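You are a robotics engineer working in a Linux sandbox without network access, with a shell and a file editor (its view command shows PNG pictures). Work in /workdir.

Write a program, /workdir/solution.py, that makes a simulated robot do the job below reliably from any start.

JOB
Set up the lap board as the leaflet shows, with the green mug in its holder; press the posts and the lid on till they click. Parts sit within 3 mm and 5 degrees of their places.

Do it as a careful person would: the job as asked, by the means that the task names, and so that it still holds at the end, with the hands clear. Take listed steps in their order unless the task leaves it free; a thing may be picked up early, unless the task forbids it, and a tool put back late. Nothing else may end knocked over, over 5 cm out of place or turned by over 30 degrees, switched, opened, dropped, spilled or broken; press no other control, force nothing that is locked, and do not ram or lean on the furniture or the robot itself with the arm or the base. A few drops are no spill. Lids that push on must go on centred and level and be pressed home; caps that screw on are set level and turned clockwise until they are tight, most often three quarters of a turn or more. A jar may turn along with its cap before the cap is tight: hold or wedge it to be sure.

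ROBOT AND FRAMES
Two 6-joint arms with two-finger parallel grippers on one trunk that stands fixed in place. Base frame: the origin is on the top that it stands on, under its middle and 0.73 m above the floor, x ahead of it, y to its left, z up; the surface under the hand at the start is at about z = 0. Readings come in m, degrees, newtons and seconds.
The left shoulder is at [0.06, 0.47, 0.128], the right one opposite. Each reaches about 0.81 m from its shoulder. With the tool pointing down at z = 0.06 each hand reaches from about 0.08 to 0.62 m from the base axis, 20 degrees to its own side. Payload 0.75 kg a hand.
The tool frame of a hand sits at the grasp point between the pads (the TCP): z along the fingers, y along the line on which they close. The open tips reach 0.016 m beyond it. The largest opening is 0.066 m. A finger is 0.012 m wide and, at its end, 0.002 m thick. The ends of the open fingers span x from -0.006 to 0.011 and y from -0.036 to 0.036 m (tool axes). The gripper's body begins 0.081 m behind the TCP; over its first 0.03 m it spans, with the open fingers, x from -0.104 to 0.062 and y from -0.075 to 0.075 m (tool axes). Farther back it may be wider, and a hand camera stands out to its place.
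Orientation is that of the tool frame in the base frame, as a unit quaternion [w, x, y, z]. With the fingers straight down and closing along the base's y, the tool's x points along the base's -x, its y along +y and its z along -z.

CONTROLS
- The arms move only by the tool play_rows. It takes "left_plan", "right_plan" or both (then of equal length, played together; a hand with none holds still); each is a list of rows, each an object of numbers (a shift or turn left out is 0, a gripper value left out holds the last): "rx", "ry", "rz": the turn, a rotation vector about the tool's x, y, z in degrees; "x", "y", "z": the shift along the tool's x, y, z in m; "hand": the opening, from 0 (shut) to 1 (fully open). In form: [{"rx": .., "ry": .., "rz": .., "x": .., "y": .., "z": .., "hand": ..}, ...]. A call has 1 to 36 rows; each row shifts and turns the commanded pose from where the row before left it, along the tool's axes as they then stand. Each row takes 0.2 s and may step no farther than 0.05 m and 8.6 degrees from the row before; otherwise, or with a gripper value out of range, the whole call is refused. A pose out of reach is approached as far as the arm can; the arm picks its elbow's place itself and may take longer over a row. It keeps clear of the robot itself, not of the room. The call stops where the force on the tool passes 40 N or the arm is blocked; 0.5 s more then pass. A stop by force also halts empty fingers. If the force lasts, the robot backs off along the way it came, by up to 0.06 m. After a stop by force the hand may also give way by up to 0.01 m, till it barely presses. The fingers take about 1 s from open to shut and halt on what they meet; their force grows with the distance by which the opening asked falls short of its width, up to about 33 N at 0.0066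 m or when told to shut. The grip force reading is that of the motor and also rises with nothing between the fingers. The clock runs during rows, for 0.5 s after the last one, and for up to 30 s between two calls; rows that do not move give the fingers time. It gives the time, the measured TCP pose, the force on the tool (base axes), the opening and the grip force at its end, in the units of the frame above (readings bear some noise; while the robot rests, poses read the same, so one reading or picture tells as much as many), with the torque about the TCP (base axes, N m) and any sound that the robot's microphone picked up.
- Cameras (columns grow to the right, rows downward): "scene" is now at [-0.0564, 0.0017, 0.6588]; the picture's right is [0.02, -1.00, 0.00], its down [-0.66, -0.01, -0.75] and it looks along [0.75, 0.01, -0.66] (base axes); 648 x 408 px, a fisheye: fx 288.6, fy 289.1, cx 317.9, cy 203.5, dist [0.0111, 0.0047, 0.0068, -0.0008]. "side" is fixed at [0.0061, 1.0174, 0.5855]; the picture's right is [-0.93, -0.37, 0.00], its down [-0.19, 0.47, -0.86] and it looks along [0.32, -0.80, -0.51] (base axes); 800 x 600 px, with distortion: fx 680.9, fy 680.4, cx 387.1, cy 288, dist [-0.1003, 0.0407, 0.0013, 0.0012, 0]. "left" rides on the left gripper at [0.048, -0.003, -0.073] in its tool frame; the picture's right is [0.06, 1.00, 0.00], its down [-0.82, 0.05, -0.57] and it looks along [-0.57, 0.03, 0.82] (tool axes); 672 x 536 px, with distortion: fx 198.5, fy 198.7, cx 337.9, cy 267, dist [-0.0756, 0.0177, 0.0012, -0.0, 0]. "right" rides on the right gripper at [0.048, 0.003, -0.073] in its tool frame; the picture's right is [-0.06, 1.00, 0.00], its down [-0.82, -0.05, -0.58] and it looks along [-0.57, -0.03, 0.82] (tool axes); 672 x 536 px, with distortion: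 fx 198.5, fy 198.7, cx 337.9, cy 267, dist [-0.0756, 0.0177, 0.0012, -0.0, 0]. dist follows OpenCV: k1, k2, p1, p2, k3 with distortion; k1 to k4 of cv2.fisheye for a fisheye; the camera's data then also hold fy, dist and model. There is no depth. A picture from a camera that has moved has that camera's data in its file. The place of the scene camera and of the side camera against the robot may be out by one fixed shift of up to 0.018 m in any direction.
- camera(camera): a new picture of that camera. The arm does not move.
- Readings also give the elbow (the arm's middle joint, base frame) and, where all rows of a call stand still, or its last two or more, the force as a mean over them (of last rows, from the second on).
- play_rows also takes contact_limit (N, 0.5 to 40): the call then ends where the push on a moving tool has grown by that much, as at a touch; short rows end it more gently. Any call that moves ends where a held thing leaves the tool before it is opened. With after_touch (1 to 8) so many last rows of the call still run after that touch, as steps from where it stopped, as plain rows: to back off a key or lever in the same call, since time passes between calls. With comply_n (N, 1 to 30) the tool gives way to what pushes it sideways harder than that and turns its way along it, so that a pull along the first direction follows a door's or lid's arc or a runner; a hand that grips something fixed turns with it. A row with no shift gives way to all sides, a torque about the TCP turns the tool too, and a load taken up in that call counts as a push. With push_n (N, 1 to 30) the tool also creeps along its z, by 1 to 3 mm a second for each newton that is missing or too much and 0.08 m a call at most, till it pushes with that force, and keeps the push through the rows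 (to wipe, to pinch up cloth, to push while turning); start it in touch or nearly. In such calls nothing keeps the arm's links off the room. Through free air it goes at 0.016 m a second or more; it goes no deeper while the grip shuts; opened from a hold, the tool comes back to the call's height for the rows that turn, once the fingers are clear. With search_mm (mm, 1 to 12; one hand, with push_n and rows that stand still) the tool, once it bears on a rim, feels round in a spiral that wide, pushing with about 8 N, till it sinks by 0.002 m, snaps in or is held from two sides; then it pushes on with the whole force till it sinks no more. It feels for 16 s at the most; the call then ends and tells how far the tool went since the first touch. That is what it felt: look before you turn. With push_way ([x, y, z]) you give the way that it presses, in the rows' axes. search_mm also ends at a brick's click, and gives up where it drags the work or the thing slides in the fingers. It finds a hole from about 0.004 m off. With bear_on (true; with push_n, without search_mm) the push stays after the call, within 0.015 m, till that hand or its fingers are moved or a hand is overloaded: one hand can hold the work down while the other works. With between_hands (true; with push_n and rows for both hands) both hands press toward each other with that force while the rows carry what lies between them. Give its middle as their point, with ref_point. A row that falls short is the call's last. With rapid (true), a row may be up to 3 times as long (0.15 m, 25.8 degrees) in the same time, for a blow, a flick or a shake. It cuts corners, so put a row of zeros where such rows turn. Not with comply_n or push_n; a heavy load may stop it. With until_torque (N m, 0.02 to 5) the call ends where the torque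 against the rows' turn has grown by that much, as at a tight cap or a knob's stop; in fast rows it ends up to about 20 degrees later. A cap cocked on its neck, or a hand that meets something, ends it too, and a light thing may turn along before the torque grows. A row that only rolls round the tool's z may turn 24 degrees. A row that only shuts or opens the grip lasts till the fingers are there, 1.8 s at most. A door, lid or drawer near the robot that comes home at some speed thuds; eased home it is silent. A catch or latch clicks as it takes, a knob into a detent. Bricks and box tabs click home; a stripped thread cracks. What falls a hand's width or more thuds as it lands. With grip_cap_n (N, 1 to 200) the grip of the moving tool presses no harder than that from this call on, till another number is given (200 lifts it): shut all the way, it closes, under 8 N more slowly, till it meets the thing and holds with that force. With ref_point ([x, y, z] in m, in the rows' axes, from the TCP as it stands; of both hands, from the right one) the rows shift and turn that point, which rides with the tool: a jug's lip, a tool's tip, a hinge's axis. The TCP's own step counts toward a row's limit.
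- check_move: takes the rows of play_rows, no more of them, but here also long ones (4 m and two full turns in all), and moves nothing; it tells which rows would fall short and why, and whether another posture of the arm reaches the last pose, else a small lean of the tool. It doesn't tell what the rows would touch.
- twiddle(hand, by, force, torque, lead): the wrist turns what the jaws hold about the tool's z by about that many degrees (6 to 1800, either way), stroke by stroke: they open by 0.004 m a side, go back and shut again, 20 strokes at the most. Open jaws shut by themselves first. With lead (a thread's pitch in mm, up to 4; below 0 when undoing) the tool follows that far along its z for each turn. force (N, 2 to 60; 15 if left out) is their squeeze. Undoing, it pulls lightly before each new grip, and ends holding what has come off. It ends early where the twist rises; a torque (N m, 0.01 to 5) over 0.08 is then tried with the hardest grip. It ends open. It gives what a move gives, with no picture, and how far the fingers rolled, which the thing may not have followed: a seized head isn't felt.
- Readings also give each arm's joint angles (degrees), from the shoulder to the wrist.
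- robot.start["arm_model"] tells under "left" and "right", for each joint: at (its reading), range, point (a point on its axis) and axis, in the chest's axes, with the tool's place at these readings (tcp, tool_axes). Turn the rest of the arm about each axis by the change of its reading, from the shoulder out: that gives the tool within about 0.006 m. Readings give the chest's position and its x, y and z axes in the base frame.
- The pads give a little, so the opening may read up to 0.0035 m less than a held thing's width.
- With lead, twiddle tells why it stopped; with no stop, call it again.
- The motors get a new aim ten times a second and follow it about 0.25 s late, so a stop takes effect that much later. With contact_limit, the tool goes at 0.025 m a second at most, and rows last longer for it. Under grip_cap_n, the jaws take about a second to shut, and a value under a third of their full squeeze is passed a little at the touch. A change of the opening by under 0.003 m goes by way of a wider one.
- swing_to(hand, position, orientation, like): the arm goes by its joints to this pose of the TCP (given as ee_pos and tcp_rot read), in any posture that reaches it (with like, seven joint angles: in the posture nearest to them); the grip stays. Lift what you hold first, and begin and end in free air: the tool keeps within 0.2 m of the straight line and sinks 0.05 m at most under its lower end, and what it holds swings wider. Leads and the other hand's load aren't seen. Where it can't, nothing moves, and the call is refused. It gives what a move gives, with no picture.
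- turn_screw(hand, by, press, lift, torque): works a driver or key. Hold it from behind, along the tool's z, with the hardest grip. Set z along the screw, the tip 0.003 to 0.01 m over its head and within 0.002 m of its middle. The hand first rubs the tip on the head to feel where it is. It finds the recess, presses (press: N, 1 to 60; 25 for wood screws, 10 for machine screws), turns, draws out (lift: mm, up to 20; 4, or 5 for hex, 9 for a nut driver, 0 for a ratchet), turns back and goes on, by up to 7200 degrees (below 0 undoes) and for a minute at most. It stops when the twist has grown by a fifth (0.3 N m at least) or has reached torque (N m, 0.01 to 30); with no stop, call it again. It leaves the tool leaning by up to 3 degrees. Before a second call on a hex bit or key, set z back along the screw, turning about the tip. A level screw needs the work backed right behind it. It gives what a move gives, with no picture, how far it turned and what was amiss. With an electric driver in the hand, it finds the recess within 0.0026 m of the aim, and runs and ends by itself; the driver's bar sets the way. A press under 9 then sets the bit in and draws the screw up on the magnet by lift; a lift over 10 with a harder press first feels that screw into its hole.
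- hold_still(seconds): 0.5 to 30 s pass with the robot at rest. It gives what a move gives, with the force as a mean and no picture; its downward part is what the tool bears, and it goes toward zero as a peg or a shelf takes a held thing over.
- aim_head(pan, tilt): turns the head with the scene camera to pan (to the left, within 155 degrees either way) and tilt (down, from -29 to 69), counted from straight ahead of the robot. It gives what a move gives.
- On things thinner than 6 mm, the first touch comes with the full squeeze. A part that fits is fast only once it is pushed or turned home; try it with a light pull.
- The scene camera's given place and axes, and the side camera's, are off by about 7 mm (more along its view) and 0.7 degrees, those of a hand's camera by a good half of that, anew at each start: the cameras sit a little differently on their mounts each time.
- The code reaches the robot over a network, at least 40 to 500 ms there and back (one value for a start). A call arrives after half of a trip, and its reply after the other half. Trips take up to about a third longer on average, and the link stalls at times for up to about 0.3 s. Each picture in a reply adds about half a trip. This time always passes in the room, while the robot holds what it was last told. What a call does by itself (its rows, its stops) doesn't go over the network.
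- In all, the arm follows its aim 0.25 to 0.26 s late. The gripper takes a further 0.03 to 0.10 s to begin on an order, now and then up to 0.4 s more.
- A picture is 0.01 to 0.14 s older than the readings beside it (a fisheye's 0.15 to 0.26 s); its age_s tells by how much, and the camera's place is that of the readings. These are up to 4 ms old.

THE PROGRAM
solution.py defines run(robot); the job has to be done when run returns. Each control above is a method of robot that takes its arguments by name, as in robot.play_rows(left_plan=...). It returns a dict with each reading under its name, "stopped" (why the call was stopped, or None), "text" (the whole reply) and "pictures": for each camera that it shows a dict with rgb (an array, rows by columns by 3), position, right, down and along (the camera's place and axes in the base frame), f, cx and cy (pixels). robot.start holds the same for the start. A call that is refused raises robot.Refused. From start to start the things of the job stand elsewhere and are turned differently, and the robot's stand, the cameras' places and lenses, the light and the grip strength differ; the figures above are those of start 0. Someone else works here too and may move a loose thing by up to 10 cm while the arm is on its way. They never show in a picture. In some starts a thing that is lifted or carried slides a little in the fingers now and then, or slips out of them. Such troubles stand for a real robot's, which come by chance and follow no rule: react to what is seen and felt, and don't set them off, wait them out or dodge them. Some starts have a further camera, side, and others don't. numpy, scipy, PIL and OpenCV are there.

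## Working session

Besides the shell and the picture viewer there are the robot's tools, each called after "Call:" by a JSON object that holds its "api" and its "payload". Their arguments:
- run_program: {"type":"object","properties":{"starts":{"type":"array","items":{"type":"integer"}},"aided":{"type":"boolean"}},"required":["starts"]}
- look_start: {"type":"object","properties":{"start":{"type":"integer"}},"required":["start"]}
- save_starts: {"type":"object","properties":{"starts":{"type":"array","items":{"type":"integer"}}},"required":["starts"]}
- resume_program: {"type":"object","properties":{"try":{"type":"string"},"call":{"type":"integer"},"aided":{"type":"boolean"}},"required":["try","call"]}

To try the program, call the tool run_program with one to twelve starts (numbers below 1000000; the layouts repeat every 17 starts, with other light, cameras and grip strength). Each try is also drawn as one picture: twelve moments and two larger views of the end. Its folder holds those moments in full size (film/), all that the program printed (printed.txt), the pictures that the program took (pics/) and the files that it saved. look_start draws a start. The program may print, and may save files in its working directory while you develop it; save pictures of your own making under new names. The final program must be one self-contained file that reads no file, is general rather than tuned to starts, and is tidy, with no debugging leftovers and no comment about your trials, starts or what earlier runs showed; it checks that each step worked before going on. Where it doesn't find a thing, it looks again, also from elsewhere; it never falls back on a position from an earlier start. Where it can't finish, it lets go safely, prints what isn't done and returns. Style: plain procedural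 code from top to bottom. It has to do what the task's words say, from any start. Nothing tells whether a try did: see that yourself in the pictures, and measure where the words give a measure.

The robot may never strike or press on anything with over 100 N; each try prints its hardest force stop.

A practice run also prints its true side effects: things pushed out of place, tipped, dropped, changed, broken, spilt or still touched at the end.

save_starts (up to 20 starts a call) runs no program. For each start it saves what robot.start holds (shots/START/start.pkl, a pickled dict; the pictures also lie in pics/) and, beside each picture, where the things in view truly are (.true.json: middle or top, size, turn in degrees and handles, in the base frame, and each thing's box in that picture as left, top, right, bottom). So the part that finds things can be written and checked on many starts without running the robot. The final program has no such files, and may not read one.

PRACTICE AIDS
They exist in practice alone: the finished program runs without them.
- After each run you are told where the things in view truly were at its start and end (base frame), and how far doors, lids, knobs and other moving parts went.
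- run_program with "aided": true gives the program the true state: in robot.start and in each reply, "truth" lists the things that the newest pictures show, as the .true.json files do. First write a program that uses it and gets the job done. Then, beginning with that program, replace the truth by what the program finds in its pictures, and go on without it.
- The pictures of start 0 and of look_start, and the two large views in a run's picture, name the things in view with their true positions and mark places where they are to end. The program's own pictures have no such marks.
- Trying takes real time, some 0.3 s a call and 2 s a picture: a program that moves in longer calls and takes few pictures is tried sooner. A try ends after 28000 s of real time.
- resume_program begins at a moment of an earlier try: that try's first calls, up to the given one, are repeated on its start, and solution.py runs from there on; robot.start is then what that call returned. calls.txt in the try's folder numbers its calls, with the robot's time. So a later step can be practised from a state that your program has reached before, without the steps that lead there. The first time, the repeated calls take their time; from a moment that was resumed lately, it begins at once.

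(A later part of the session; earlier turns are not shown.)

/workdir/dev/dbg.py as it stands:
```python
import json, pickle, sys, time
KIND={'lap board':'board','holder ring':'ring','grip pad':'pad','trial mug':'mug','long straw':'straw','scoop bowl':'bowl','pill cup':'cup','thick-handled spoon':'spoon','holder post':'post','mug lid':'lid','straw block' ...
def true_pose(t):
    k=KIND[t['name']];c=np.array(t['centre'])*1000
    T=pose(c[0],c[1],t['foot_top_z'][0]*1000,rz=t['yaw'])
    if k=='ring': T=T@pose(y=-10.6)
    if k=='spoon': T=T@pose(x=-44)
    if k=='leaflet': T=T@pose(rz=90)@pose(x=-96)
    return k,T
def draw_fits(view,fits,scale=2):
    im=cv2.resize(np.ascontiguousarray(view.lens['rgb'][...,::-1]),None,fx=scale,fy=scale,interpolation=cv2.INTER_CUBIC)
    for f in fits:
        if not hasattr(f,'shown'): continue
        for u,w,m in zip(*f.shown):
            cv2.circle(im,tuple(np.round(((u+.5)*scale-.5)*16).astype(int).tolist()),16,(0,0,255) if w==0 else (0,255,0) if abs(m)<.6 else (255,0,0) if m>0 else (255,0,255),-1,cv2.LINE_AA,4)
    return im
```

```bash
cd /workdir && cat src/f_motion.py src/g_look.py
```

```text
# ---------------------------------------------------------------- moving

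# For each joint: N mm per degree, and the degrees by which friction holds it back.
STIFFNESS = np.radians([77, 225, 215, 47, 80, 47]) * 1000
STICTION = np.array([0.22, 0.6, 0.38, 0.04, 0.13, 0.25])


def read(w, reply):
    """Takes in a reply: the joint angles, refined by the finer reading of the TCP, the openings and clicks."""
    for arm in w.arms:
        side = SIDES[arm.name]
        q = np.delete(reply[arm.name + '_joint angles'], 2) * [-side, 1, 1, -side, 1, -side]
        slopes = jacobian(arm, q, [0, 0, 0])[:3]
        miss = np.multiply(reply[arm.name + '_ee_pos'], 1000) - tool(arm, q)[:3, 3]
        arm.reading = q + slopes.T @ np.linalg.solve(slopes @ slopes.T + 3 * np.eye(3), miss)
        arm.opening = reply[arm.name + '_opening'] * 1000
        arm.force = np.array(reply[arm.name + '_ft_force'])
    w.clicks += 'snap' in reply['text'] or 'click' in reply['text']


def sag(arm, q):
    """How far the arm's weight draws the joints from their command."""
    upper, fore, hand = np.sin(np.radians(np.cumsum(q[[1, 2, 4]]) + [11, 0, 0]))
    return arm.bias + [0, 0.85 * upper + 0.55 * fore + 0.07 * hand, 0.55 * fore + 0.07 * hand, 0, 0.2 * hand, 0]


def anchor(w, arm):
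    """Sets the command, from which rows count, to a known pose where the arm is."""
    command = arm.reading - sag(arm, arm.reading)
    T = tool(arm, command)
    read(w, w.robot.swing_to(hand=arm.name, position=(T[:3, 3] / 1000).tolist(),
                             orientation=np.roll(Rotation.from_matrix(T[:3, :3]).as_quat(), 1).tolist()))
    arm.command, arm.anchored = command, True


def play(w, arm, commands):
    """Takes the command through a list of joint angles."""
    commands = np.vstack([between(arm, a, b, 45) for a, b in zip([arm.command] + commands, commands)])
    for some in np.array_split(commands, (len(commands) + 35) // 36):
        poses = tool(arm, np.vstack([arm.command, some]))
        steps = unpose(inv(poses[:-1]) @ poses[1:]) / [1000, 1000, 1000, 1, 1, 1]
        rows = [dict(zip(('x', 'y', 'z', 'rx', 'ry', 'rz'), step)) for step in steps.tolist()]
        reply = w.robot.play_rows(**{arm.name + '_plan': rows})
        read(w, reply)
        arm.command = some[-1]
        if reply['stopped'] or 'reach' in reply['text']:
            arm.command, arm.anchored = arm.reading - sag(arm, arm.reading), False
        if reply['stopped']:
            raise Trouble('the %s arm stopped: %s' % (arm.name, reply['stopped']))


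def follow(w, arm, way, free=True):
    """Moves through a list of joint angles, leading by sag and friction. In free air it learns from the miss."""
    leads = STICTION * np.clip(np.diff([joints(arm), *way], axis=0) / 0.04, -1, 1)
    play(w, arm, [q - arm.offsets - sag(arm, q) + lead for q, lead in zip(way, leads)])
    arm.bias = arm.bias + free * 0.35 * np.clip(joints(arm) - way[-1], -1, 1)


def glide(w, arm, T, step=12, free=True):
    """Moves the tool in a straight line to the pose T, slowing down towards it."""
    now = tool(arm)
    change = unpose(inv(now) @ T)
    count = int(max(norm(change[:3]) / step, norm(change[3:]) / 3)) + 2
    shares = 1 - np.linspace(1, 0, count + 1)[1:] ** 1.5
    follow(w, arm, solve_joints(arm, now @ pose(*np.outer(change, shares))), free)


def travel(w, arm, goal):
    """Moves to the joint angles goal by a clear way."""
    corners = [joints(arm)] + plan_path(w, arm, goal)
    way = np.vstack([between(arm, a, b, 30 if arm.held else 40) for a, b in zip(corners, corners[1:])])
    follow(w, arm, way)
    if not arm.anchored:
        anchor(w, arm)


def settle(w, arm, T, point, tolerance):
    """Nudges the tool until a point of it is where the pose T has it. The wrist alone makes fine corrections."""
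    scale = np.array([tolerance, tolerance, 1.6, 1.2, 1.2, 1.5])
    for allowed in [1] * 5 + [1.2, 1.4, 1.6, 1.8, 2, 2.5, 3]:
        q, now = joints(arm), tool(arm)
        miss = np.r_[(apply(T, point) - apply(now, point))[0], unpose(T @ inv(now))[3:]] / scale
        if max(norm(miss[:2]), abs(miss[2:]).max()) < allowed:
            return
        slopes = jacobian(arm, q, point) / scale[:, None]
        step = np.r_[0, 0, 0, np.linalg.lstsq(slopes[:, 3:], miss, rcond=None)[0]]
        if abs(miss - slopes @ step).max() > 0.8 * allowed:
            step = np.linalg.solve(slopes.T @ slopes + 0.05 * np.eye(6), slopes.T @ miss)
        follow(w, arm, q + np.outer([0.5, 0.9], step))
    raise Trouble('the %s hand does not get to its place' % arm.name)


def press(w, arm, T, point, forces):
    """Bears down on a point of the tool, which is held up at the pose T, with one force (N) after the other."""
    q = solve_joints(arm, T)
    give = np.degrees(jacobian(arm, q, point)[2]) / STIFFNESS
    play(w, arm, [q - arm.offsets - sag(arm, q) - force * give for force in forces])


def set_fingers(w, arm, opening, squeeze=200):
    read(w, w.robot.play_rows(**{arm.name + '_plan': [{'hand': min(opening / 66, 1)}]}, grip_cap_n=squeeze))


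def rise(w, arm, height):
    follow(w, arm, [raised(arm, joints(arm), z) for z in np.linspace(0, height, int(height / 15) + 2)[1:]])


def park(w, arm):
    if abs(joints(arm) - PARKED).max() > 12:
        travel(w, arm, PARKED)


# ---------------------------------------------------------------- finding things

NOWHERE = pose(z=-9000)
IN_BLOCK = pose(z=5)


def camera_pose(picture):
    turn = Rotation.from_matrix(np.transpose([picture['right'], picture['down'], picture['along']]))
    return pose(*np.multiply(picture['position'], 1000), *turn.as_rotvec(degrees=True))


def look(w, arm=None):
    """A view from an arm's camera, or from the scene camera."""
    read(w, w.robot.hold_still(seconds=0.5))
    name = arm.name if arm else 'scene'
    picture = w.robot.camera(camera=name)['pictures'][name]
    balls = [arm_balls(other, joints(other), other.opening) for other in w.arms if other is not arm]
    balls = [np.concatenate(each) for each in zip(*balls)]
    if arm:
        return make_view(picture, tool(arm) @ arm.mount, balls, [(fingers(arm.opening), tool(arm))])
    return make_view(picture, camera_pose(picture) @ w.scene_error, balls, [])


def fit_thing(w, view, thing, T, about, spread, reach):
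    others = [(other.kind.shape, other.T) for other in w.things if other is not thing]
    return fit_outline(view, thing.kind.shape, T, view.fingers + others, about, spread, reach)


def fit_resting(w, view, thing, T, point=(0, 0, 0), doubt=10):
    """Fits a thing that rests within about doubt of the pose T. It keeps its height and tilt, and is truest
    at the given point of it."""
    about = pose(*apply(T, point)[0])
    far = norm(about[:3, 3] - view.T[:3, 3])
    reach = np.clip(doubt * (4 if thing.name in ('board', 'leaflet') else 1) * view.lens['f'] / far, 5, 18)
    tilt = 1 if thing.name == 'straw' else 0.3
    fit = fit_thing(w, view, thing, T, about, [doubt, doubt, far / 200, tilt, tilt, doubt], reach)
    x, y, _, _, _, yaw = unpose(inv(about) @ fit.T @ inv(T) @ about)
    fit.T = about @ pose(x, y, rz=yaw if thing.kind.period or T[2, 2] < 0.99 else 0) @ inv(about) @ T
    return fit


def shift(w, thing, T):
    """Notes a thing's new pose, and takes along what stands on it."""
    for other in w.things:
        if other.on is thing:
            shift(w, other, T @ inv(thing.T) @ other.T)
    thing.T = T


def named(w, name):
    return next(thing for thing in w.things if thing.name == name)


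def apart(A, B):
    """How far two poses lie apart, seen from above."""
    return norm(A[:2, 3] - B[:2, 3])


def search(w, view, thing, fallen):
    """Fits of a thing, upright or fallen, wherever a view shows its colour and no other thing accounts for it."""
    if thing.name == 'straw' and not fallen:
        fit = fit_resting(w, view, thing, named(w, 'block').T @ IN_BLOCK)
        fit.T = named(w, 'block').T @ IN_BLOCK
        return [fit]
    taken, spots = view.robot.copy(), TABLE.copy()
    for shape, T in view.fingers:
        for side in (1, -1):
            paint(view, taken, apply(T, shape.corners[shape.corners[:, 1] * side > 0]))
    for other in w.things:
        if other is not thing and (other.name == 'leaflet' or other.kind.colour == thing.kind.colour):
            paint(view, taken, apply(other.T, other.kind.shape.corners))
        elif other is not thing and other.name == 'board':
            spots[box_gaps(apply(inv(other.T), spots + [0, 0, 9]), other.kind.bulk) < 0, 2] = TOP
    poses = stances(thing.kind, fallen)
    found = sightings(view, thing.kind, poses[:3] + poses[-2:] if thing.name == 'leaflet' else poses, spots, taken)
    if fallen or thing.name in ('board', 'spoon'):
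        middles = [pose(*apply(T, thing.kind.marks).mean(0)) for T in found]
        found += [middle @ pose(rz=180) @ inv(middle) @ T for middle, T in zip(middles, found)]
    return [fit_resting(w, view, thing, T, thing.kind.marks.mean(0)) for T in found]


def locate(w, view, thing, point=(0, 0, 0), least=0.7):
    """A thing's pose in a view, be it where it was or elsewhere; None if the view doesn't show it."""
    fits = [fit_resting(w, view, thing, thing.T, point)]
    if fits[0].share < 0.75:
        fits += search(w, view, thing, False)
        if thing.kind.lying and max(fit.share for fit in fits) < 0.93:
            fits += search(w, view, thing, True)
    best = max(fits, key=lambda fit: fit.score)
    if view.fingers and 0.3 < best.share < 0.8 and thing.name in PARTS:
        askew = fit_thing(w, view, thing, best.T, pose(*apply(best.T, point)[0]), [8] * 6, 18)
        best = askew if askew.score > best.score + 0.15 else best
    return best.T if best.share > least else None


def track(w, view, thing, point=(0, 0, 0), doubt=3):
    """Measures a thing anew near where it was. Tells whether it is still there, as far as the view shows."""
    fit = fit_resting(w, view, thing, thing.T, point, doubt)
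    if fit.share > 0.7 and fit.count > 20:
        shift(w, thing, fit.T)
    return fit.share > 0.4 or fit.count < 25


def survey(w):
    """Follows up with the scene camera whatever is missing or has been moved."""
    view = look(w)
    for thing in w.things:
        fit = fit_resting(w, view, thing, thing.T)
        if thing.T is NOWHERE or fit.count > 20 and fit.share < (0.3 if thing.on else 0.6):
            T = locate(w, view, thing, least=0.85 if thing.on else 0.7)
            if T is not None and (thing.T is NOWHERE or not thing.on or apart(T, thing.T) > 20):
                shift(w, thing, T)
                thing.on = None
        elif fit.share > 0.7 and not thing.on and apart(fit.T, thing.T) > 8 and thing.name != 'straw':
            shift(w, thing, fit.T)


def hunt(w, thing):
    """Looks for a missing thing with the hand cameras, from all over the table."""
    for least in (0.7, 0.5):
        for arm in w.arms:
            for waist in (35, -10, -50, -85):
                travel(w, arm, np.array([waist * SIDES[arm.name], 0, 70, 0, 95, 0]))
                T = locate(w, look(w, arm), thing, least=least)
                if T is not None:
                    shift(w, thing, T)
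                    park(w, arm)
                    return
            park(w, arm)
    raise Trouble('the %s is nowhere to be seen' % thing.name)


# ---------------------------------------------------------------- calibration

def viewpoints(w, arm, count):
    """Joint angles from which the hand camera sees the whole board, as unlike each other as may be."""
    middle = named(w, 'board').T[:3, 3]
    x, y, _ = middle - shoulder(arm)
    aside, tilt, roll, far = np.reshape(np.meshgrid([0, -15, 15, -30, 30], [30, 0, 15, 45], [0, -60, 60],
                                                    [220, 180, 260]), (4, -1))
    q = solve_joints(arm, pose(*middle, rz=np.degrees(np.arctan2(y, x))) @ pose(rx=aside) @ pose(ry=180 - tilt)
                     @ pose(z=-far, rz=roll))
    q = q[(leeway(arm, q) > 5) & (clearance(w, arm, q, 66) > 70)]
    if len(q) < count:
        raise Trouble('there is no room to look at the board')
    chosen = [q[0]]
    while len(chosen) < count:
        chosen.append(q[norm((q[:, None] - chosen) * [1, 1, 1, 1, 1, 0.5], axis=-1).min(1).argmax()])
    return chosen[:1] + sorted(chosen[1:], key=lambda q: q[5])


def measurement(view, fit, about):
    """A fitted pose in the camera's frame, with the weights for its errors."""
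    doubt = 4 * inv(fit.firmness)[:6, :6] + np.diag([0.2, 0.2, 0.2, 0.06, 0.06, 0.06]) ** 2
    return Record(T=inv(view.T) @ fit.T @ about, weights=inv(np.linalg.cholesky(doubt)))


def measure_board(w, view):
    """The board's pose in a view whose own pose may be well off."""
    board = named(w, 'board')
    fit = fit_thing(w, view, board, board.T, board.T, [30, 30, 15, 5, 5, 8], 45 if view.fingers else 13)
    if fit.share < 0.75:
        fit = max([fit_thing(w, view, board, board.T @ pose(x, y), board.T, [30, 30, 15, 5, 5, 8], 24)
                   for x in (-30, 0, 30) for y in (-30, 0, 30)], key=lambda fit: fit.score)
    fit = fit_thing(w, view, board, fit.T, fit.T, [30, 30, 30, 8, 8, 8], 4)
    return measurement(view, fit, pose()) if fit.share > 0.75 else None


def measure_fingers(view):
    """The pose of the point between the open fingers in the hand camera's frame."""
    shape, T = view.fingers[0]
    fit = fit_outline(view, shape, T, [], T @ pose(*PINCH), [6, 6, 6, 1, 1, 1], 18)
    return measurement(view, fit, pose(*PINCH)) if fit.share > 0.75 else None


def adjust(w, shots):
    """Finds the joints' offsets, the cameras' mounts and the board's pose that explain the shots best.
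    Tells the worst error that is left, in standard deviations."""
    board = named(w, 'board')
    level = pose(*unpose(board.T) * [1, 1, 0, 0, 0, 1])
    spread = np.array([[3, 1, 1, 5, 2, 5], [4, 4, 4, 0.4, 0.4, 0.4]] * 2
                      + [[12, 12, 12, 0.7, 0.7, 0.7], [99, 99, 0.3, 0.02, 0.02, 20]])

    def errors(x):
        rows = x.reshape(6, 6) * spread
        for arm, offsets, mount in zip(w.arms, rows[0:4:2], rows[1:4:2]):
            arm.offsets, arm.mount = offsets, pose(*mount) @ arm.given_mount
        w.scene_error, board.T = pose(*rows[4]), level @ pose(*rows[5])
        misses = [x]
        for arm, reading, target, seen in shots:
            if target == 'fingers':
                expected = inv(arm.mount) @ pose(*PINCH)
            else:
                expected = inv(tool(arm, reading + arm.offsets) @ arm.mount if arm else reading @ w.scene_error) @ board.T
            misses.append(seen.weights @ unpose(inv(seen.T) @ expected))
        return np.concatenate(misses)

    misses = errors(least_squares(errors, np.zeros(36), method='lm', xtol=1e-4, ftol=1e-4).x)
    board.T = pose(*unpose(board.T) * [1, 1, 0, 0, 0, 1])
    return abs(misses).max()


def calibrate(w):
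    """Looks at the board with all cameras to learn where the arms and the cameras truly are."""
    if named(w, 'board').T is NOWHERE:
        hunt(w, named(w, 'board'))
    view = look(w)
    shots = [(None, camera_pose(view.lens), 'board', measure_board(w, view))]
    for arm in w.arms:
        for q in viewpoints(w, arm, 6):
            travel(w, arm, q)
            view = look(w, arm)
            shots += [(arm, arm.reading, 'board', measure_board(w, view)),
                      (arm, arm.reading, 'fingers', measure_fingers(view))]
            shots = [shot for shot in shots if shot[3]]
            if adjust(w, shots) > 8:
                adjust(w, [])
                raise Trouble('the views of the board disagree')
        targets = [target for by, _, target, _ in shots if by is arm]
        if targets.count('board') < 4 or 'fingers' not in targets:
            raise Trouble('the %s camera did not see the board well' % arm.name)
        park(w, arm)
    for thing in w.things:
        if thing.name not in ('board', 'leaflet'):
            thing.T = NOWHERE
    w.calibrated = True
```

```bash
cd /workdir && cat src/h_work.py; cat dev/trace.py; cat tmp/t14.py
```

```text
# ---------------------------------------------------------------- handling the parts

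def holding(arm):
    width = PARTS[arm.held.name].width
    return max(width - 9, 0.7) < arm.opening < width + 6


def measure_hold(w, arm, view):
    """Measures how the part sits in the fingers, where it may have slid."""
    thing, pinch = arm.held, tool(arm) @ pose(*PINCH)
    play_room = np.array(PARTS[thing.name].play)
    fits = [fit_thing(w, view, thing, tool(arm) @ arm.hold, pinch, play_room, 13)]
    if fits[0].share < 0.8:
        fits += [fit_thing(w, view, thing, pinch @ pose(z=4, ry=turn) @ pose(*-PINCH) @ arm.hold, pinch,
                           2 * play_room, 24) for turn in (0, -12, 12, -28, 28)]
    fit = max(fits, key=lambda fit: fit.score + 0.05 * (fit is fits[0]))
    if fit.share < 0.5 or not holding(arm):
        raise Trouble('the %s is not in the fingers as it should be' % thing.name)
    thing.T, arm.hold = fit.T, inv(tool(arm)) @ fit.T


def approach(w, arm, thing, goal):
    """Brings the open hand over a part, following it if it is moved, and gives a grip that suits its goal."""
    set_fingers(w, arm, 66)
    for _ in range(4):
        grip, before = plan_move(w, arm, thing, thing.T, goal)[1], thing.T
        if grip is None:
            break
        travel(w, arm, solve_joints(arm, pose(z=pick_rise(thing)) @ thing.T @ grip))
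        view = look(w, arm)
        for other in w.things:
            if other is not thing and not other.on and apart(other.T, thing.T) < 180:
                track(w, view, other, doubt=8)
        T = locate(w, view, thing, apply(grip, PINCH), 0.6)
        thing.T = NOWHERE if T is None else T
        if T is None:
            raise Trouble('the %s is not where it was' % thing.name)
        change = unpose(inv(before @ grip) @ T @ grip)
        if (norm(change[:3]) < 15 and norm(change[3:]) < 12
                and effort(w, arm, T @ grip[None], pick_rise(thing), PARTS[thing.name].opening, thing)[0] < np.inf):
            return grip
    raise Trouble('the %s arm cannot get at the %s' % (arm.name, thing.name))


def pick(w, arm, thing, goal):
    """Grips a part and lifts it."""
    part = PARTS[thing.name]
    grip = approach(w, arm, thing, goal)
    set_fingers(w, arm, part.opening)
    above = apply(thing.T, thing.kind.skin)[:, 2].max() - apply(thing.T @ grip, PINCH)[0, 2] + 12
    above = pose(z=min(above, pick_rise(thing))) @ thing.T @ grip
    glide(w, arm, above)
    settle(w, arm, above, PINCH, min((part.opening - part.width) / 8, 2))
    glide(w, arm, thing.T @ grip)
    if not track(w, look(w, arm), thing, apply(grip, PINCH)):
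        raise Trouble('the %s is not between the fingers' % thing.name)
    settle(w, arm, thing.T @ grip, PINCH, 1.1)
    arm.held, arm.hold = thing, inv(tool(arm)) @ thing.T
    set_fingers(w, arm, 0, part.squeeze)
    if not holding(arm):
        raise Trouble('the fingers missed the %s' % thing.name)
    height = max(pick_rise(thing), (part.depth + 20) * (apart(thing.T, goal) < 15))
    glide(w, arm, pose(z=height) @ tool(arm), 8)
    measure_hold(w, arm, look(w, arm))


def seat(w, arm, goal, depth, push):
    """Lowers the held part by depth to the pose goal, feeling round where it is held up, and pushes a part
    that clicks until it does. Tells whether it is home."""
    T, foot, clicks = goal @ inv(arm.hold), arm.hold[:3, 3], w.clicks
    for height in [*range(depth - 8, 8, -25), 0]:
        for radius in (0, 2, 4):
            turns = np.radians(np.arange(0, 361, 45) if radius else [])
            if radius:
                follow(w, arm, solve_joints(arm, pose(radius * np.cos(turns), radius * np.sin(turns), height) @ T), False)
            glide(w, arm, pose(z=height) @ T, 7, False)
            if not height:
                press(w, arm, T, foot, [1, min(push, 4)])
            if apply(tool(arm), foot)[0, 2] - goal[2, 3] < height + 3.8:
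                break
        else:
            return False
    if push > 4:
        for force in range(10, push + 1, 4):
            if w.clicks == clicks:
                press(w, arm, T, foot, [force - 2, force])
        press(w, arm, tool(arm), foot, [8, 5, 3])
    press(w, arm, tool(arm), foot, [0])
    return push <= 4 or w.clicks > clicks or apply(tool(arm), foot)[0, 2] - goal[2, 3] < 0.5


def misfit(thing, goal):
    """How far a part lies from the pose goal: sideways, in height, and turned."""
    x, y, z, rx, ry, rz = unpose(inv(goal) @ thing.T)
    return np.array([np.hypot(x, y), abs(z), norm([rx, ry, rz * bool(thing.kind.period)])])


def release(w, arm):
    part = PARTS[arm.held.name]
    height = pick_rise(arm.held)
    set_fingers(w, arm, part.release)
    arm.held = None
    glide(w, arm, pose(z=height - 10) @ tool(arm), 8)


def place(w, arm, base, spot, depth, push):
    """Carries the held part to a spot on a base (None: the table), sets it there, lets go and checks it."""
    thing, frame = arm.held, base or Record(T=pose())
    spots = spot @ symmetries(thing)
    for attempt in range(5):
        poses = frame.T @ spots @ inv(arm.hold)
        costs = effort(w, arm, poses, depth + 20, PARTS[thing.name].release, thing, slack=3)
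        costs += norm(unpose(inv(tool(arm)) @ poses)[:, 3:], axis=1) / 10 * bool(attempt)
        if costs.min() == np.inf:
            break
        spot, planned = spots[costs.argmin()], poses[costs.argmin()]
        mouth = spot[:3, 3] + [0, 0, depth]
        travel(w, arm, solve_joints(arm, pose(z=depth + 20) @ planned))
        for height, tolerance in ((7, 2), (4, 0.7)):
            view = look(w, arm)
            measure_hold(w, arm, view)
            if base and not track(w, view, base, mouth):
                raise Trouble('the %s is not where it was' % base.name)
            T = frame.T @ spot @ inv(arm.hold)
            if norm(unpose(inv(planned) @ T)[3:]) > 4:
                break
            settle(w, arm, pose(z=depth + height) @ T, arm.hold[:3, 3], tolerance)
        else:
            if seat(w, arm, frame.T @ spot, depth, push) and (push > 4 or sits_well(w, arm, base, frame, spot, 1.3 + attempt / 3)):
                thing.T = tool(arm) @ arm.hold
                release(w, arm)
                return spot
            glide(w, arm, pose(z=depth + 20) @ T, 8)
    raise Trouble('the %s does not go into its place' % thing.name)


def sits_well(w, arm, base, frame, spot, tolerance):
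    """Tells, before the fingers let go, whether the part is near enough to its spot."""
    view = look(w, arm)
    measure_hold(w, arm, view)
    if base:
        track(w, view, base, spot[:3, 3])
    guided = PARTS[arm.held.name].depth > 20 or not base
    return guided or (misfit(arm.held, frame.T @ spot) < [tolerance, 4, 5]).all()


def inspect(w, arm, thing, base, spot):
    """Checks that a part which has been let go sits in its place."""
    view, felt = look(w, arm), thing.T
    track(w, view, base, spot[:3, 3])
    fit = fit_thing(w, view, thing, felt, felt @ pose(*thing.kind.marks.mean(0)), [3, 3, 2, 2, 2, 3], 10)
    thing.T = fit.T
    off = misfit(thing, base.T @ spot)
    limits = [6, 5, 5] if PARTS[thing.name].push > 4 or thing.name in ('straw', 'mug') else [2.6, 3.5, 4.5]
    if (off > limits).any() or fit.count > 25 and fit.share < 0.5:
        raise Trouble('the %s does not sit well' % thing.name)
    top = apply(inv(base.T @ spot) @ fit.T, [0, 0, thing.kind.bulk[:, 6].max()])[0]
    thing.T, thing.on = base.T @ spot @ pose(*top[:2]), base


def resting_places(w, thing, near):
    """Where a part can be set down for a while: a base, a spot on it, and the depth to go in."""
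    if thing.name == 'straw':
        return [(named(w, 'block'), IN_BLOCK, 40)]
    spots = np.array([(x, y, 5.) for x in range(60, 541, 40) for y in range(-520, 521, 40)])
    gaps = [box_gaps(apply(inv(other.T), spots), other.kind.bulk) for other in w.things if other is not thing]
    gaps = np.min(gaps + [box_gaps(spots, FIXTURES) - 30], 0) - norm(thing.kind.skin[:, :2], axis=1).max()
    costs = np.where(gaps > 15, norm(spots - near[:3, 3], axis=1) - 4 * np.minimum(gaps, 50), np.inf)
    places = []
    while len(places) < 8 and costs.min() < np.inf:
        spot = spots[costs.argmin()]
        places.append((None, pose(*spot[:2], rz=np.degrees(np.arctan2(near[1, 0], near[0, 0]))), 0))
        costs[norm(spots - spot, axis=1) < 90] = np.inf
    return places


def relay(w, thing, goal, limit):
    """Moves a part to where it can be gripped better for its goal, if that costs less than limit."""
    options = []
    for base, spot, depth in resting_places(w, thing, goal) + resting_places(w, thing, thing.T)[:4]:
        T = base.T @ spot if base else spot
        onward = min(plan_move(w, arm, thing, T, goal)[0] for arm in w.arms)
        options += [(plan_move(w, arm, thing, thing.T, T)[0] + onward, arm, T, base, spot, depth)
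                    for arm in w.arms if onward < limit]
    options = [option for option in options if option[0] < limit]
    if options:
        _, arm, T, base, spot, depth = min(options, key=lambda option: option[0])
        pick(w, arm, thing, T)
        place(w, arm, base, spot, depth, 2)
    return bool(options)


def do_step(w, step):
    """Takes the handiest part for a step to its place, or first to where it is handier."""
    part = PARTS[step.name]
    base = named(w, part.base)
    goal = base.T @ step.spot
    loose = [thing for thing in w.things if thing.name == step.name and not thing.on]
    for thing in loose:
        if thing.T is NOWHERE:
            hunt(w, thing)
    loose = [thing for thing in loose if apart(thing.T, goal) < 70] or loose
    options = [(plan_move(w, arm, thing, thing.T, goal)[0], arm, thing) for thing in loose for arm in w.arms]
    cost, arm, thing = min(options, key=lambda option: option[0])
    if cost < 50 or not relay(w, thing, goal, cost - 20):
        pick(w, arm, thing, goal)
        inspect(w, arm, thing, base, place(w, arm, base, step.spot, part.depth, part.push))
        step.thing = thing


def clear_hand(w, arm):
    """After a trouble: sets down what the hand still holds, opens it and takes it away."""
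    if arm.held and not holding(arm):
        set_fingers(w, arm, max(PARTS[arm.held.name].release, arm.opening + 8))
        arm.held.T, arm.held = NOWHERE, None
    if tool(arm)[2, 3] < 280:
        rise(w, arm, 60 + (PARTS[arm.held.name].depth if arm.held else 0))
    if arm.held:
        thing = arm.held
        places = resting_places(w, thing, tool(arm) @ arm.hold)
        costs = [effort(w, arm, (base.T @ spot if base else spot) @ symmetries(thing) @ inv(arm.hold), depth + 20,
                        PARTS[thing.name].release, thing).min() for base, spot, depth in places]
        place(w, arm, *places[np.argmin(costs)], 2)
    park(w, arm)


# ---------------------------------------------------------------- the job

def wake(robot):
    """What the program knows at the start: its arms, and things that it has yet to find."""
    w = Record(robot=robot, clicks=0, scene_error=pose(), calibrated=False,
               things=[Record(name=name, kind=KINDS[name], T=NOWHERE, on=None) for name in [*KINDS, 'post', 'post']],
               arms=[Record(name=name, offsets=np.zeros(6), bias=np.zeros(6), held=None) for name in SIDES])
    read(w, robot.start)
    for arm in w.arms:
        arm.given_mount = arm.mount = inv(tool(arm)) @ camera_pose(robot.start['pictures'][arm.name])
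        arm.command, arm.anchored = arm.reading - sag(arm, arm.reading), False
    robot.aim_head(pan=0, tilt=58)
    return w


def run(robot):
    w = wake(robot)
    places = ([('pad', HOLDER)] + [('post', np.add(HOLDER, lug)) for lug in LUGS]
              + [('ring', HOLDER), ('mug', HOLDER), ('lid', (0, 0)), ('straw', (0, 0)),
                 ('cup', CUP_RIM), ('bowl', BOWL_RIM), ('spoon', SLOT)])
    steps = [Record(name=name, spot=pose(*at, PARTS[name].seat), thing=None, tries=0) for name, at in places]
    todo, troubled = steps, False
    for arm in w.arms:
        rise(w, arm, max(310 - tool(arm)[2, 3], 0))
    while todo and todo[0].tries < 8:
        todo[0].tries += 1
        try:
            for arm in w.arms:
                clear_hand(w, arm) if troubled else park(w, arm)
            troubled = False
            survey(w)
            todo = [step for step in steps if not (step.thing and step.thing.on)]
            if not w.calibrated:
                calibrate(w)
                far = [norm((named(w, 'board').T @ step.spot)[:3, 3] - shoulder(w.arms[0])) for step in steps[1:4]]
                steps[1:4] = [steps[1 + i] for i in np.argsort(far)[::-1]]
            elif todo:
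                do_step(w, todo[0])
        except (Trouble, robot.Refused) as trouble:
            print('Trouble:', trouble)
            troubled = True
    print('Not done: ' + ', '.join(step.name for step in todo) if todo else 'The lap board is set up.')


# ================================================================ tracing (development only)
import json, pickle, sys, time, traceback, os
np.set_printoptions(suppress=True, linewidth=220, precision=2)
_KIND={'lap board':'board','holder ring':'ring','grip pad':'pad','trial mug':'mug','long straw':'straw','scoop bowl':'bowl','pill cup':'cup','thick-handled spoon':'spoon','holder post':'post','mug lid':'lid','straw block':'block','leaflet':'leaflet'}
_D = Record(log=None, calls=[], t=0, view=None, fits=[], truth=[], n=0, moves=[], quiet=0, w=None, dir='.', views=[], draw=True)
def _say(*a):
    print('[%d %.0f]' % (len(_D.calls), _D.t), *a, file=_D.log, flush=True)
class _Robot:
    def __init__(s, robot): s._r = robot; s.start = robot.start; s.Refused = robot.Refused
    def __getattr__(s, name):
        def call(**k):
            try: r = getattr(s._r, name)(**k)
            except s._r.Refused as e:
                _D.calls.append((name, k, str(e))); _say('REFUSED', name, e); raise
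            c = dict(r); c['pictures'] = {n: dict(p, rgb=cv2.imencode('.png', p['rgb'], [cv2.IMWRITE_PNG_COMPRESSION, 1])[1] if _D.dir == '.' else None) for n, p in (r.get('pictures') or {}).items()}
            _D.calls.append((name, k, c)); _D.t = r.get('t', _D.t)
            if name == 'camera': _D.truth = r.get('truth') or []
            else:
                extra = [l for l in r['text'].split('\n') if l and not l.startswith(('t:', 'left', 'right', 'chest', 'head'))]
                if extra or r['stopped']: _say('TEXT', name, r['stopped'], '|'.join(extra)[:400])
            return r
        return call
def _vs_truth(name, T):
    c = apply(T, KINDS[name].shape.corners); m = KINDS[name].shape.corners; m = apply(T, (m.min(0) + m.max(0)) / 2)[0]
    ts = [t for t in _D.truth if _KIND.get(t['name']) == name]
    if not ts: return ''
    t = min(ts, key=lambda t: norm(np.array(t['centre']) * 1000 - m)); p = KINDS[name].period
    yaw = (np.degrees(np.arctan2(T[1, 0], T[0, 0])) - t['yaw'] + p / 2) % p - p / 2 if p else 0
    return 'ERR %s yaw %.1f tilt %.1f/%s z %s' % ((m - np.array(t['centre']) * 1000).round(1), yaw, angle(T[:3, 2], [0, 0, 1]), t['tilt'], t['foot_top_z'])
def _flush():
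    if _D.view is None or not _D.draw: return
    im = cv2.resize(np.ascontiguousarray(_D.view.lens['rgb'][..., ::-1]), None, fx=2, fy=2, interpolation=cv2.INTER_CUBIC)
    for f in _D.fits:
        if hasattr(f, 'shown'):
            for u, wt, m in zip(*f.shown):
                cv2.circle(im, tuple(np.round(((u + .5) * 2 - .5) * 16).astype(int).tolist()), 20, (0, 0, 255) if wt == 0 else (0, 255, 0) if abs(m) < .8 else (255, 0, 0) if m > 0 else (255, 0, 255), -1, cv2.LINE_AA, 4)
    cv2.imwrite('%s/v%03d.jpg' % (_D.dir, _D.n), im, [cv2.IMWRITE_JPEG_QUALITY, 88]); _D.view = None; _D.fits = []
def _wrap(name):
    def deco(f):
        g = globals().get(name)
        if g: globals()[name] = lambda *a, **k: f(g, *a, **k)
    return deco
@_wrap('look')
def _(g, w, arm=None):
    _flush(); v = g(w, arm); _D.view = v; _D.n = len(_D.calls); _say('LOOK', arm.name if arm else 'scene', 'v%03d' % _D.n)
    _D.views.append(dict(n=_D.n, arm=arm and arm.name, T=v.T, truth=_D.truth, arms=[{k: (x.name if k == 'held' and x else x) for k, x in vars(a).items()} for a in w.arms], things=[(t.name, t.T) for t in w.things]))
    return v
@_wrap('read')
def _(g, w, r): _D.w = w; return g(w, r)
@_wrap('fit_outline')
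def _(g, view, shape, T, others, about, spread, reach, *a, **k):
    f = g(view, shape, T, others, about, spread, reach, *a, **k)
    if f.count: f.shown = view.shown
    name = next((n for n, k in KINDS.items() if k.shape is shape), 'fingers')
    if not _D.quiet and T[2, 3] > -999:
        _D.fits.append(f); _say('  fit', name, 'share %.2f n %d' % (f.share, f.count), 'moved', unpose(inv(about) @ f.T @ inv(T) @ about).round(1), _vs_truth(name, f.T) if name in KINDS else '')
        if _D.views: _D.views[-1].setdefault('fits', []).append((name, T, about, spread, reach, f.T, f.share))
    return f
@_wrap('search')
def _(g, w, view, thing, *a, **k):
    _D.quiet += 1; t0 = time.time()
    try: fs = g(w, view, thing, *a, **k)
    finally: _D.quiet -= 1
    f = max(fs, key=lambda f: f.score, default=Record(share=0))
    _D.fits.append(f); _say('  search', thing.name, a, 'share %.2f' % f.share, (str(unpose(f.T).round(0)) + ' n %d ' % f.count + _vs_truth(thing.name, f.T)) if f.share else '', '%.1fs' % (time.time() - t0)); return fs
@_wrap('adjust')
def _(g, w, shots):
    t0 = time.time(); r = g(w, shots)
    _say('  adjust', *[np.r_[a.offsets, unpose(a.mount @ inv(a.given_mount))] for a in w.arms], unpose(w.scene_error), _vs_truth('board', named(w, 'board').T), '%.1fs' % (time.time() - t0))
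    _say('   worst %.1f' % r); return r
@_wrap('misfit')
def _(g, thing, goal): r = g(thing, goal); _say('   misfit', thing.name, r.round(1)); return r
@_wrap('plan_move')
def _(g, w, arm, thing, *a):
    r = g(w, arm, thing, *a)
    if r[1] is not None: _say('   plan', arm.name, thing.name, 'cost %.1f tilt %.0f' % (r[0], -np.sign(r[1][2, 0]) * angle(r[1][:3, 2], [0, 0, -1])), apply(r[1], PINCH)[0].round())
    return r
@_wrap('follow')
def _(g, w, arm, way, *a, **k):
    q0, b0 = joints(arm), arm.bias; g(w, arm, way, *a, **k)
    _D.moves.append((len(_D.calls), arm.name, q0, np.array(way), joints(arm), arm.command + arm.offsets, b0, a, k))
    _say('    move', arm.name[0], len(way), 'at', apply(tool(arm), PINCH)[0].round(1), 'miss', (apply(tool(arm), PINCH) - apply(tool(arm, way[-1]), PINCH))[0].round(1), (joints(arm) - way[-1]).round(2), 'F', arm.force, 'open %.1f' % arm.opening)
@_wrap('press')
def _(g, w, arm, T, point, forces, *a, **k):
    g(w, arm, T, point, forces, *a, **k); _say('    press', np.round(forces[-1], 1), len(forces), 'miss', (apply(tool(arm), point) - apply(T, point))[0].round(1), unpose(tool(arm) @ inv(T))[3:].round(1), 'F', arm.force, 'open %.1f' % arm.opening, 'clicks', w.clicks)
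@_wrap('settle')
def _(g, w, arm, T, point, *a, **k):
    n = len(_D.calls); r = g(w, arm, T, point, *a, **k); _say('   settle', len(_D.calls) - n, 'miss', (apply(tool(arm), point) - apply(T, point))[0].round(1), unpose(tool(arm) @ inv(T))[3:].round(1), 'bias', arm.bias); return r
@_wrap('set_fingers')
def _(g, w, arm, *a, **k): g(w, arm, *a, **k); _say('   fingers', a, '-> %.1f' % arm.opening, _D.calls[-1][2].get(arm.name + '_grip_force'))
for _n in 'pick place seat park survey calibrate find_all relay clear_hand approach release let_go inspect hunt'.split():
    @_wrap(_n)
    def _(g, *a, _n=_n, **k):
        _say(_n.upper(), *[x.name for x in a if hasattr(x, 'name')])
        try: return g(*a, **k)
        except Trouble as e: _say('TROUBLE', _n, e); raise
@_wrap('run')
def _(g, robot):
    _D.log = open(_D.dir + '/log.txt', 'w'); t0 = time.time()
    try: g(_Robot(robot))
    except Exception: _say(traceback.format_exc()); print(traceback.format_exc()[-700:])
    _flush(); _say('END real %.0f cpu %.0f' % (time.time() - t0, time.process_time()))
    pickle.dump((robot.start, _D.calls), open(_D.dir + '/calls.pkl', 'wb')); pickle.dump((_D.moves, _D.views), open(_D.dir + '/data.pkl', 'wb'))
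import sys,pickle; sys.path.insert(0,'dev')
for f in 'a_base b_things c_arm d_vision e_plan'.split(): exec(open(f'src/{f}.py').read())
exec(open('dev/dbg.py').read())
for st in range(17):
    TR={}
    for cam in ('scene','left','right'):
        for t in json.load(open(f'shots/{st}/pics/000_{cam}.true.json'))['things']:
            if t['name'] in KIND: TR[tuple(t['centre'])]=true_pose(t)
    w=Record(things=[Record(name=k,kind=KINDS[k],T=T) for k,T in TR.values()]);arms=[Record(name=h,offsets=np.zeros(6)) for h in SIDES]
    B=[t for t in w.things if t.name=='board'][0].T;out=[];t0=time.time()
    for name,at,z in [('pad',HOLDER,18)]+[('post',np.add(HOLDER,l),18) for l in sorted(LUGS,key=lambda l:-norm(apply(B,[*np.add(HOLDER,l),0])-shoulder(arms[0])))]+[('ring',HOLDER,75),('mug',HOLDER,29),('lid',HOLDER,147),('straw',HOLDER,33),('cup',CUP_RIM,18),('bowl',BOWL_RIM,18),('spoon',SLOT,18)]:
        goal=B@pose(*at,z)
        R=[(*plan_move(w,a,t,t.T,goal),a,t) for t in w.things if t.name==name and not hasattr(t,'done') for a in arms]
        if not R: out.append(name+'?');continue
        c,g,a,t=min(R,key=lambda r:r[0]);t.T=goal;t.done=1
        out.append('%s:%s'%(name,'XXXXX' if c==np.inf else '%s%+d(%.0f)'%(a.name[0],-np.sign(g[2,0])*angle(g[:3,2],[0,0,-1]).round(),c)))
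    print(st,apply(B,[*HOLDER,0])[0,:2].round(),' '.join(out),'%.0fs'%(time.time()-t0))
```

```bash
cd /workdir && export OMP_NUM_THREADS=1 OPENBLAS_NUM_THREADS=1 && python tmp/t14.py; cat dev/dbg.py; cat dev/mont.py; ls shots/0 shots/0/pics runs
```

```text
0 [199.  40.] pad:r+0(2) post:l+0(1) post:l+0(1) post:l+0(1) ring:l+0(2) mug:r+6(1) lid:r+5(8) straw:r+35(5) cup:l+0(2) bowl:l+15(2) spoon:XXXXX 4s
1 [ 309. -103.] pad:r+0(2) post:l+25(4) post:l+25(4) post:l-10(3) ring:l+15(5) mug:r+4(1) lid:r+0(7) straw:r+15(2) cup:l+15(3) bowl:l+15(2) spoon:XXXXX 3s
2 [144.   9.] pad:r+0(2) post:l+0(1) post:l+10(1) post:l-30(6) ring:l+0(2) mug:r+4(1) lid:r+0(7) straw:r+25(3) cup:l-10(3) bowl:l+15(2) spoon:r-25(24) 4s
3 [338. -20.] pad:r+0(2) post:l+10(1) post:l+10(2) post:l+0(1) ring:l+0(2) mug:r+4(1) lid:r+0(8) straw:r+35(5) cup:l+0(2) bowl:l+15(2) spoon:r+35(10) 3s
4 [191.  71.] pad:r+0(2) post:l+0(1) post:l+0(1) post:l+0(2) ring:l+0(2) mug:r+6(1) lid:r+10(9) straw:r+40(7) cup:l+0(2) bowl:l+16(3) spoon:r-10(9) 4s
5 [246. 181.] pad:r+30(7) post:l+0(1) post:l+0(1) post:l+5(1) ring:l+0(2) mug:r+40(7) lid:r+40(18) straw:r+65(17) cup:l+0(2) bowl:l+15(2) spoon:XXXXX 3s
6 [343. -93.] pad:r+5(2) post:r-10(3) post:l+25(4) post:l+5(1) ring:l+15(6) mug:r+4(1) lid:r+0(7) straw:r+20(3) cup:l+15(2) bowl:l+15(2) spoon:r+35(10) 3s
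7 [ 351. -128.] pad:r+0(2) post:r+0(1) post:l+35(6) post:l+15(2) ring:l+25(9) mug:r+4(1) lid:r+0(7) straw:r+20(3) cup:l+15(2) bowl:l+15(2) spoon:r+0(15) 3s
8 [364. -24.] pad:r+0(2) post:r+10(1) post:l+15(2) post:l+5(1) ring:l+5(3) mug:r+4(1) lid:r+5(8) straw:r+35(6) cup:l+0(2) bowl:l+15(2) spoon:r+35(19) 3s
9 [375. -16.] pad:r+0(2) post:r+15(2) post:l+15(2) post:l+0(1) ring:l+5(3) mug:r+6(1) lid:r+10(9) straw:r+40(7) cup:l+0(2) bowl:l+15(2) spoon:r+30(8) 3s
10 [164.   9.] pad:r-10(4) post:l+0(1) post:l+0(1) post:l+0(1) ring:l+0(2) mug:r+4(1) lid:r+0(7) straw:r+25(4) cup:l+0(3) bowl:l+15(2) spoon:r+20(8) 4s
11 [338. -37.] pad:r-10(4) post:l+15(2) post:l+15(2) post:l+0(1) ring:l+5(3) mug:r+6(1) lid:r+0(7) straw:r+30(4) cup:l+0(2) bowl:l+15(2) spoon:r+20(8) 3s
12 [366.  95.] pad:r-20(6) post:l+0(1) post:l+0(1) post:l+0(1) ring:l+0(2) mug:r+30(4) lid:l+20(12) straw:r+55(13) cup:l+0(2) bowl:l+15(2) spoon:r+15(8) 2s
13 [ 368. -136.] pad:r+0(2) post:r+0(1) post:l+40(7) post:l+15(2) ring:l+30(11) mug:r+4(1) lid:r+0(7) straw:r+20(3) cup:l+15(2) bowl:l+15(2) spoon:r+15(7) 3s
14 [ 357. -122.] pad:r+0(2) post:l+35(6) post:l+35(6) post:l+15(2) ring:l+25(9) mug:r+4(1) lid:r+0(7) straw:r+20(3) cup:l+15(2) bowl:l+15(2) spoon:r+0(10) 3s
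15 [ 362. -113.] pad:r+0(2) post:r+0(1) post:l+35(6) post:l-20(5) ring:l+25(9) mug:r+4(1) lid:r+0(7) straw:r+20(3) cup:l+15(2) bowl:l+15(2) spoon:r+15(8) 3s
16 [ 311. -126.] pad:r+0(2) post:r+5(1) post:l+30(5) post:l+10(1) ring:l+20(8) mug:r+4(1) lid:r+0(7) straw:r+15(2) cup:l+15(2) bowl:l+15(2) spoon:r+40(15) 3s
import json, pickle, sys, time
KIND={'lap board':'board','holder ring':'ring','grip pad':'pad','trial mug':'mug','long straw':'straw','scoop bowl':'bowl','pill cup':'cup','thick-handled spoon':'spoon','holder post':'post','mug lid':'lid','straw block':'block','leaflet':'leaflet'}
def true_pose(t):
    k=KIND[t['name']];c=np.array(t['centre'])*1000
    T=pose(c[0],c[1],t['foot_top_z'][0]*1000,rz=t['yaw'])
    if k=='ring': T=T@pose(y=-10.6)
    if k=='spoon': T=T@pose(x=-44)
    if k=='leaflet': T=T@pose(rz=90)@pose(x=-96)
    return k,T
def draw_fits(view,fits,scale=2):
    im=cv2.resize(np.ascontiguousarray(view.lens['rgb'][...,::-1]),None,fx=scale,fy=scale,interpolation=cv2.INTER_CUBIC)
    for f in fits:
        if not hasattr(f,'shown'): continue
        for u,w,m in zip(*f.shown):
            cv2.circle(im,tuple(np.round(((u+.5)*scale-.5)*16).astype(int).tolist()),16,(0,0,255) if w==0 else (0,255,0) if abs(m)<.6 else (255,0,0) if m>0 else (255,0,255),-1,cv2.LINE_AA,4)
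    return im
import sys,cv2,numpy as np,os
def mont(files,out,cols=2,crop=None,scale=1,flip=False):
    ims=[]
    for f in files:
        a=cv2.imread(f) if isinstance(f,str) else f.copy()
        if crop: a=a[crop[1]:crop[3],crop[0]:crop[2]]
        if flip: a=a[::-1,::-1]
        a=cv2.resize(a,None,fx=scale,fy=scale,interpolation=cv2.INTER_CUBIC if scale>1 else cv2.INTER_AREA)
        if isinstance(f,str): cv2.putText(a,os.path.basename(f)[:-4],(5,a.shape[0]-8),0,0.5,(0,255,255),1)
        ims.append(a)
    H=max(a.shape[0] for a in ims);W=max(a.shape[1] for a in ims)
    ims=[cv2.copyMakeBorder(a,0,H-a.shape[0],0,W-a.shape[1],0) for a in ims]
    while len(ims)%cols: ims.append(ims[0]*0)
    cv2.imwrite(out,np.vstack([np.hstack(ims[i:i+cols]) for i in range(0,len(ims),cols)]))
runs:
002_start4
003_start4
004_start4
005_start0
005_start12
005_start4
006_start0
006_start17
006_start34
007_start0
007_start4
007_start9

shots/0:
pics
start.pkl

shots/0/pics:
000_left.json
000_left.png
000_left.true.json
000_right.json
000_right.png
000_right.true.json
000_scene.json
000_scene.png
000_scene.true.json
000_side.json
000_side.png
000_side.true.json
```

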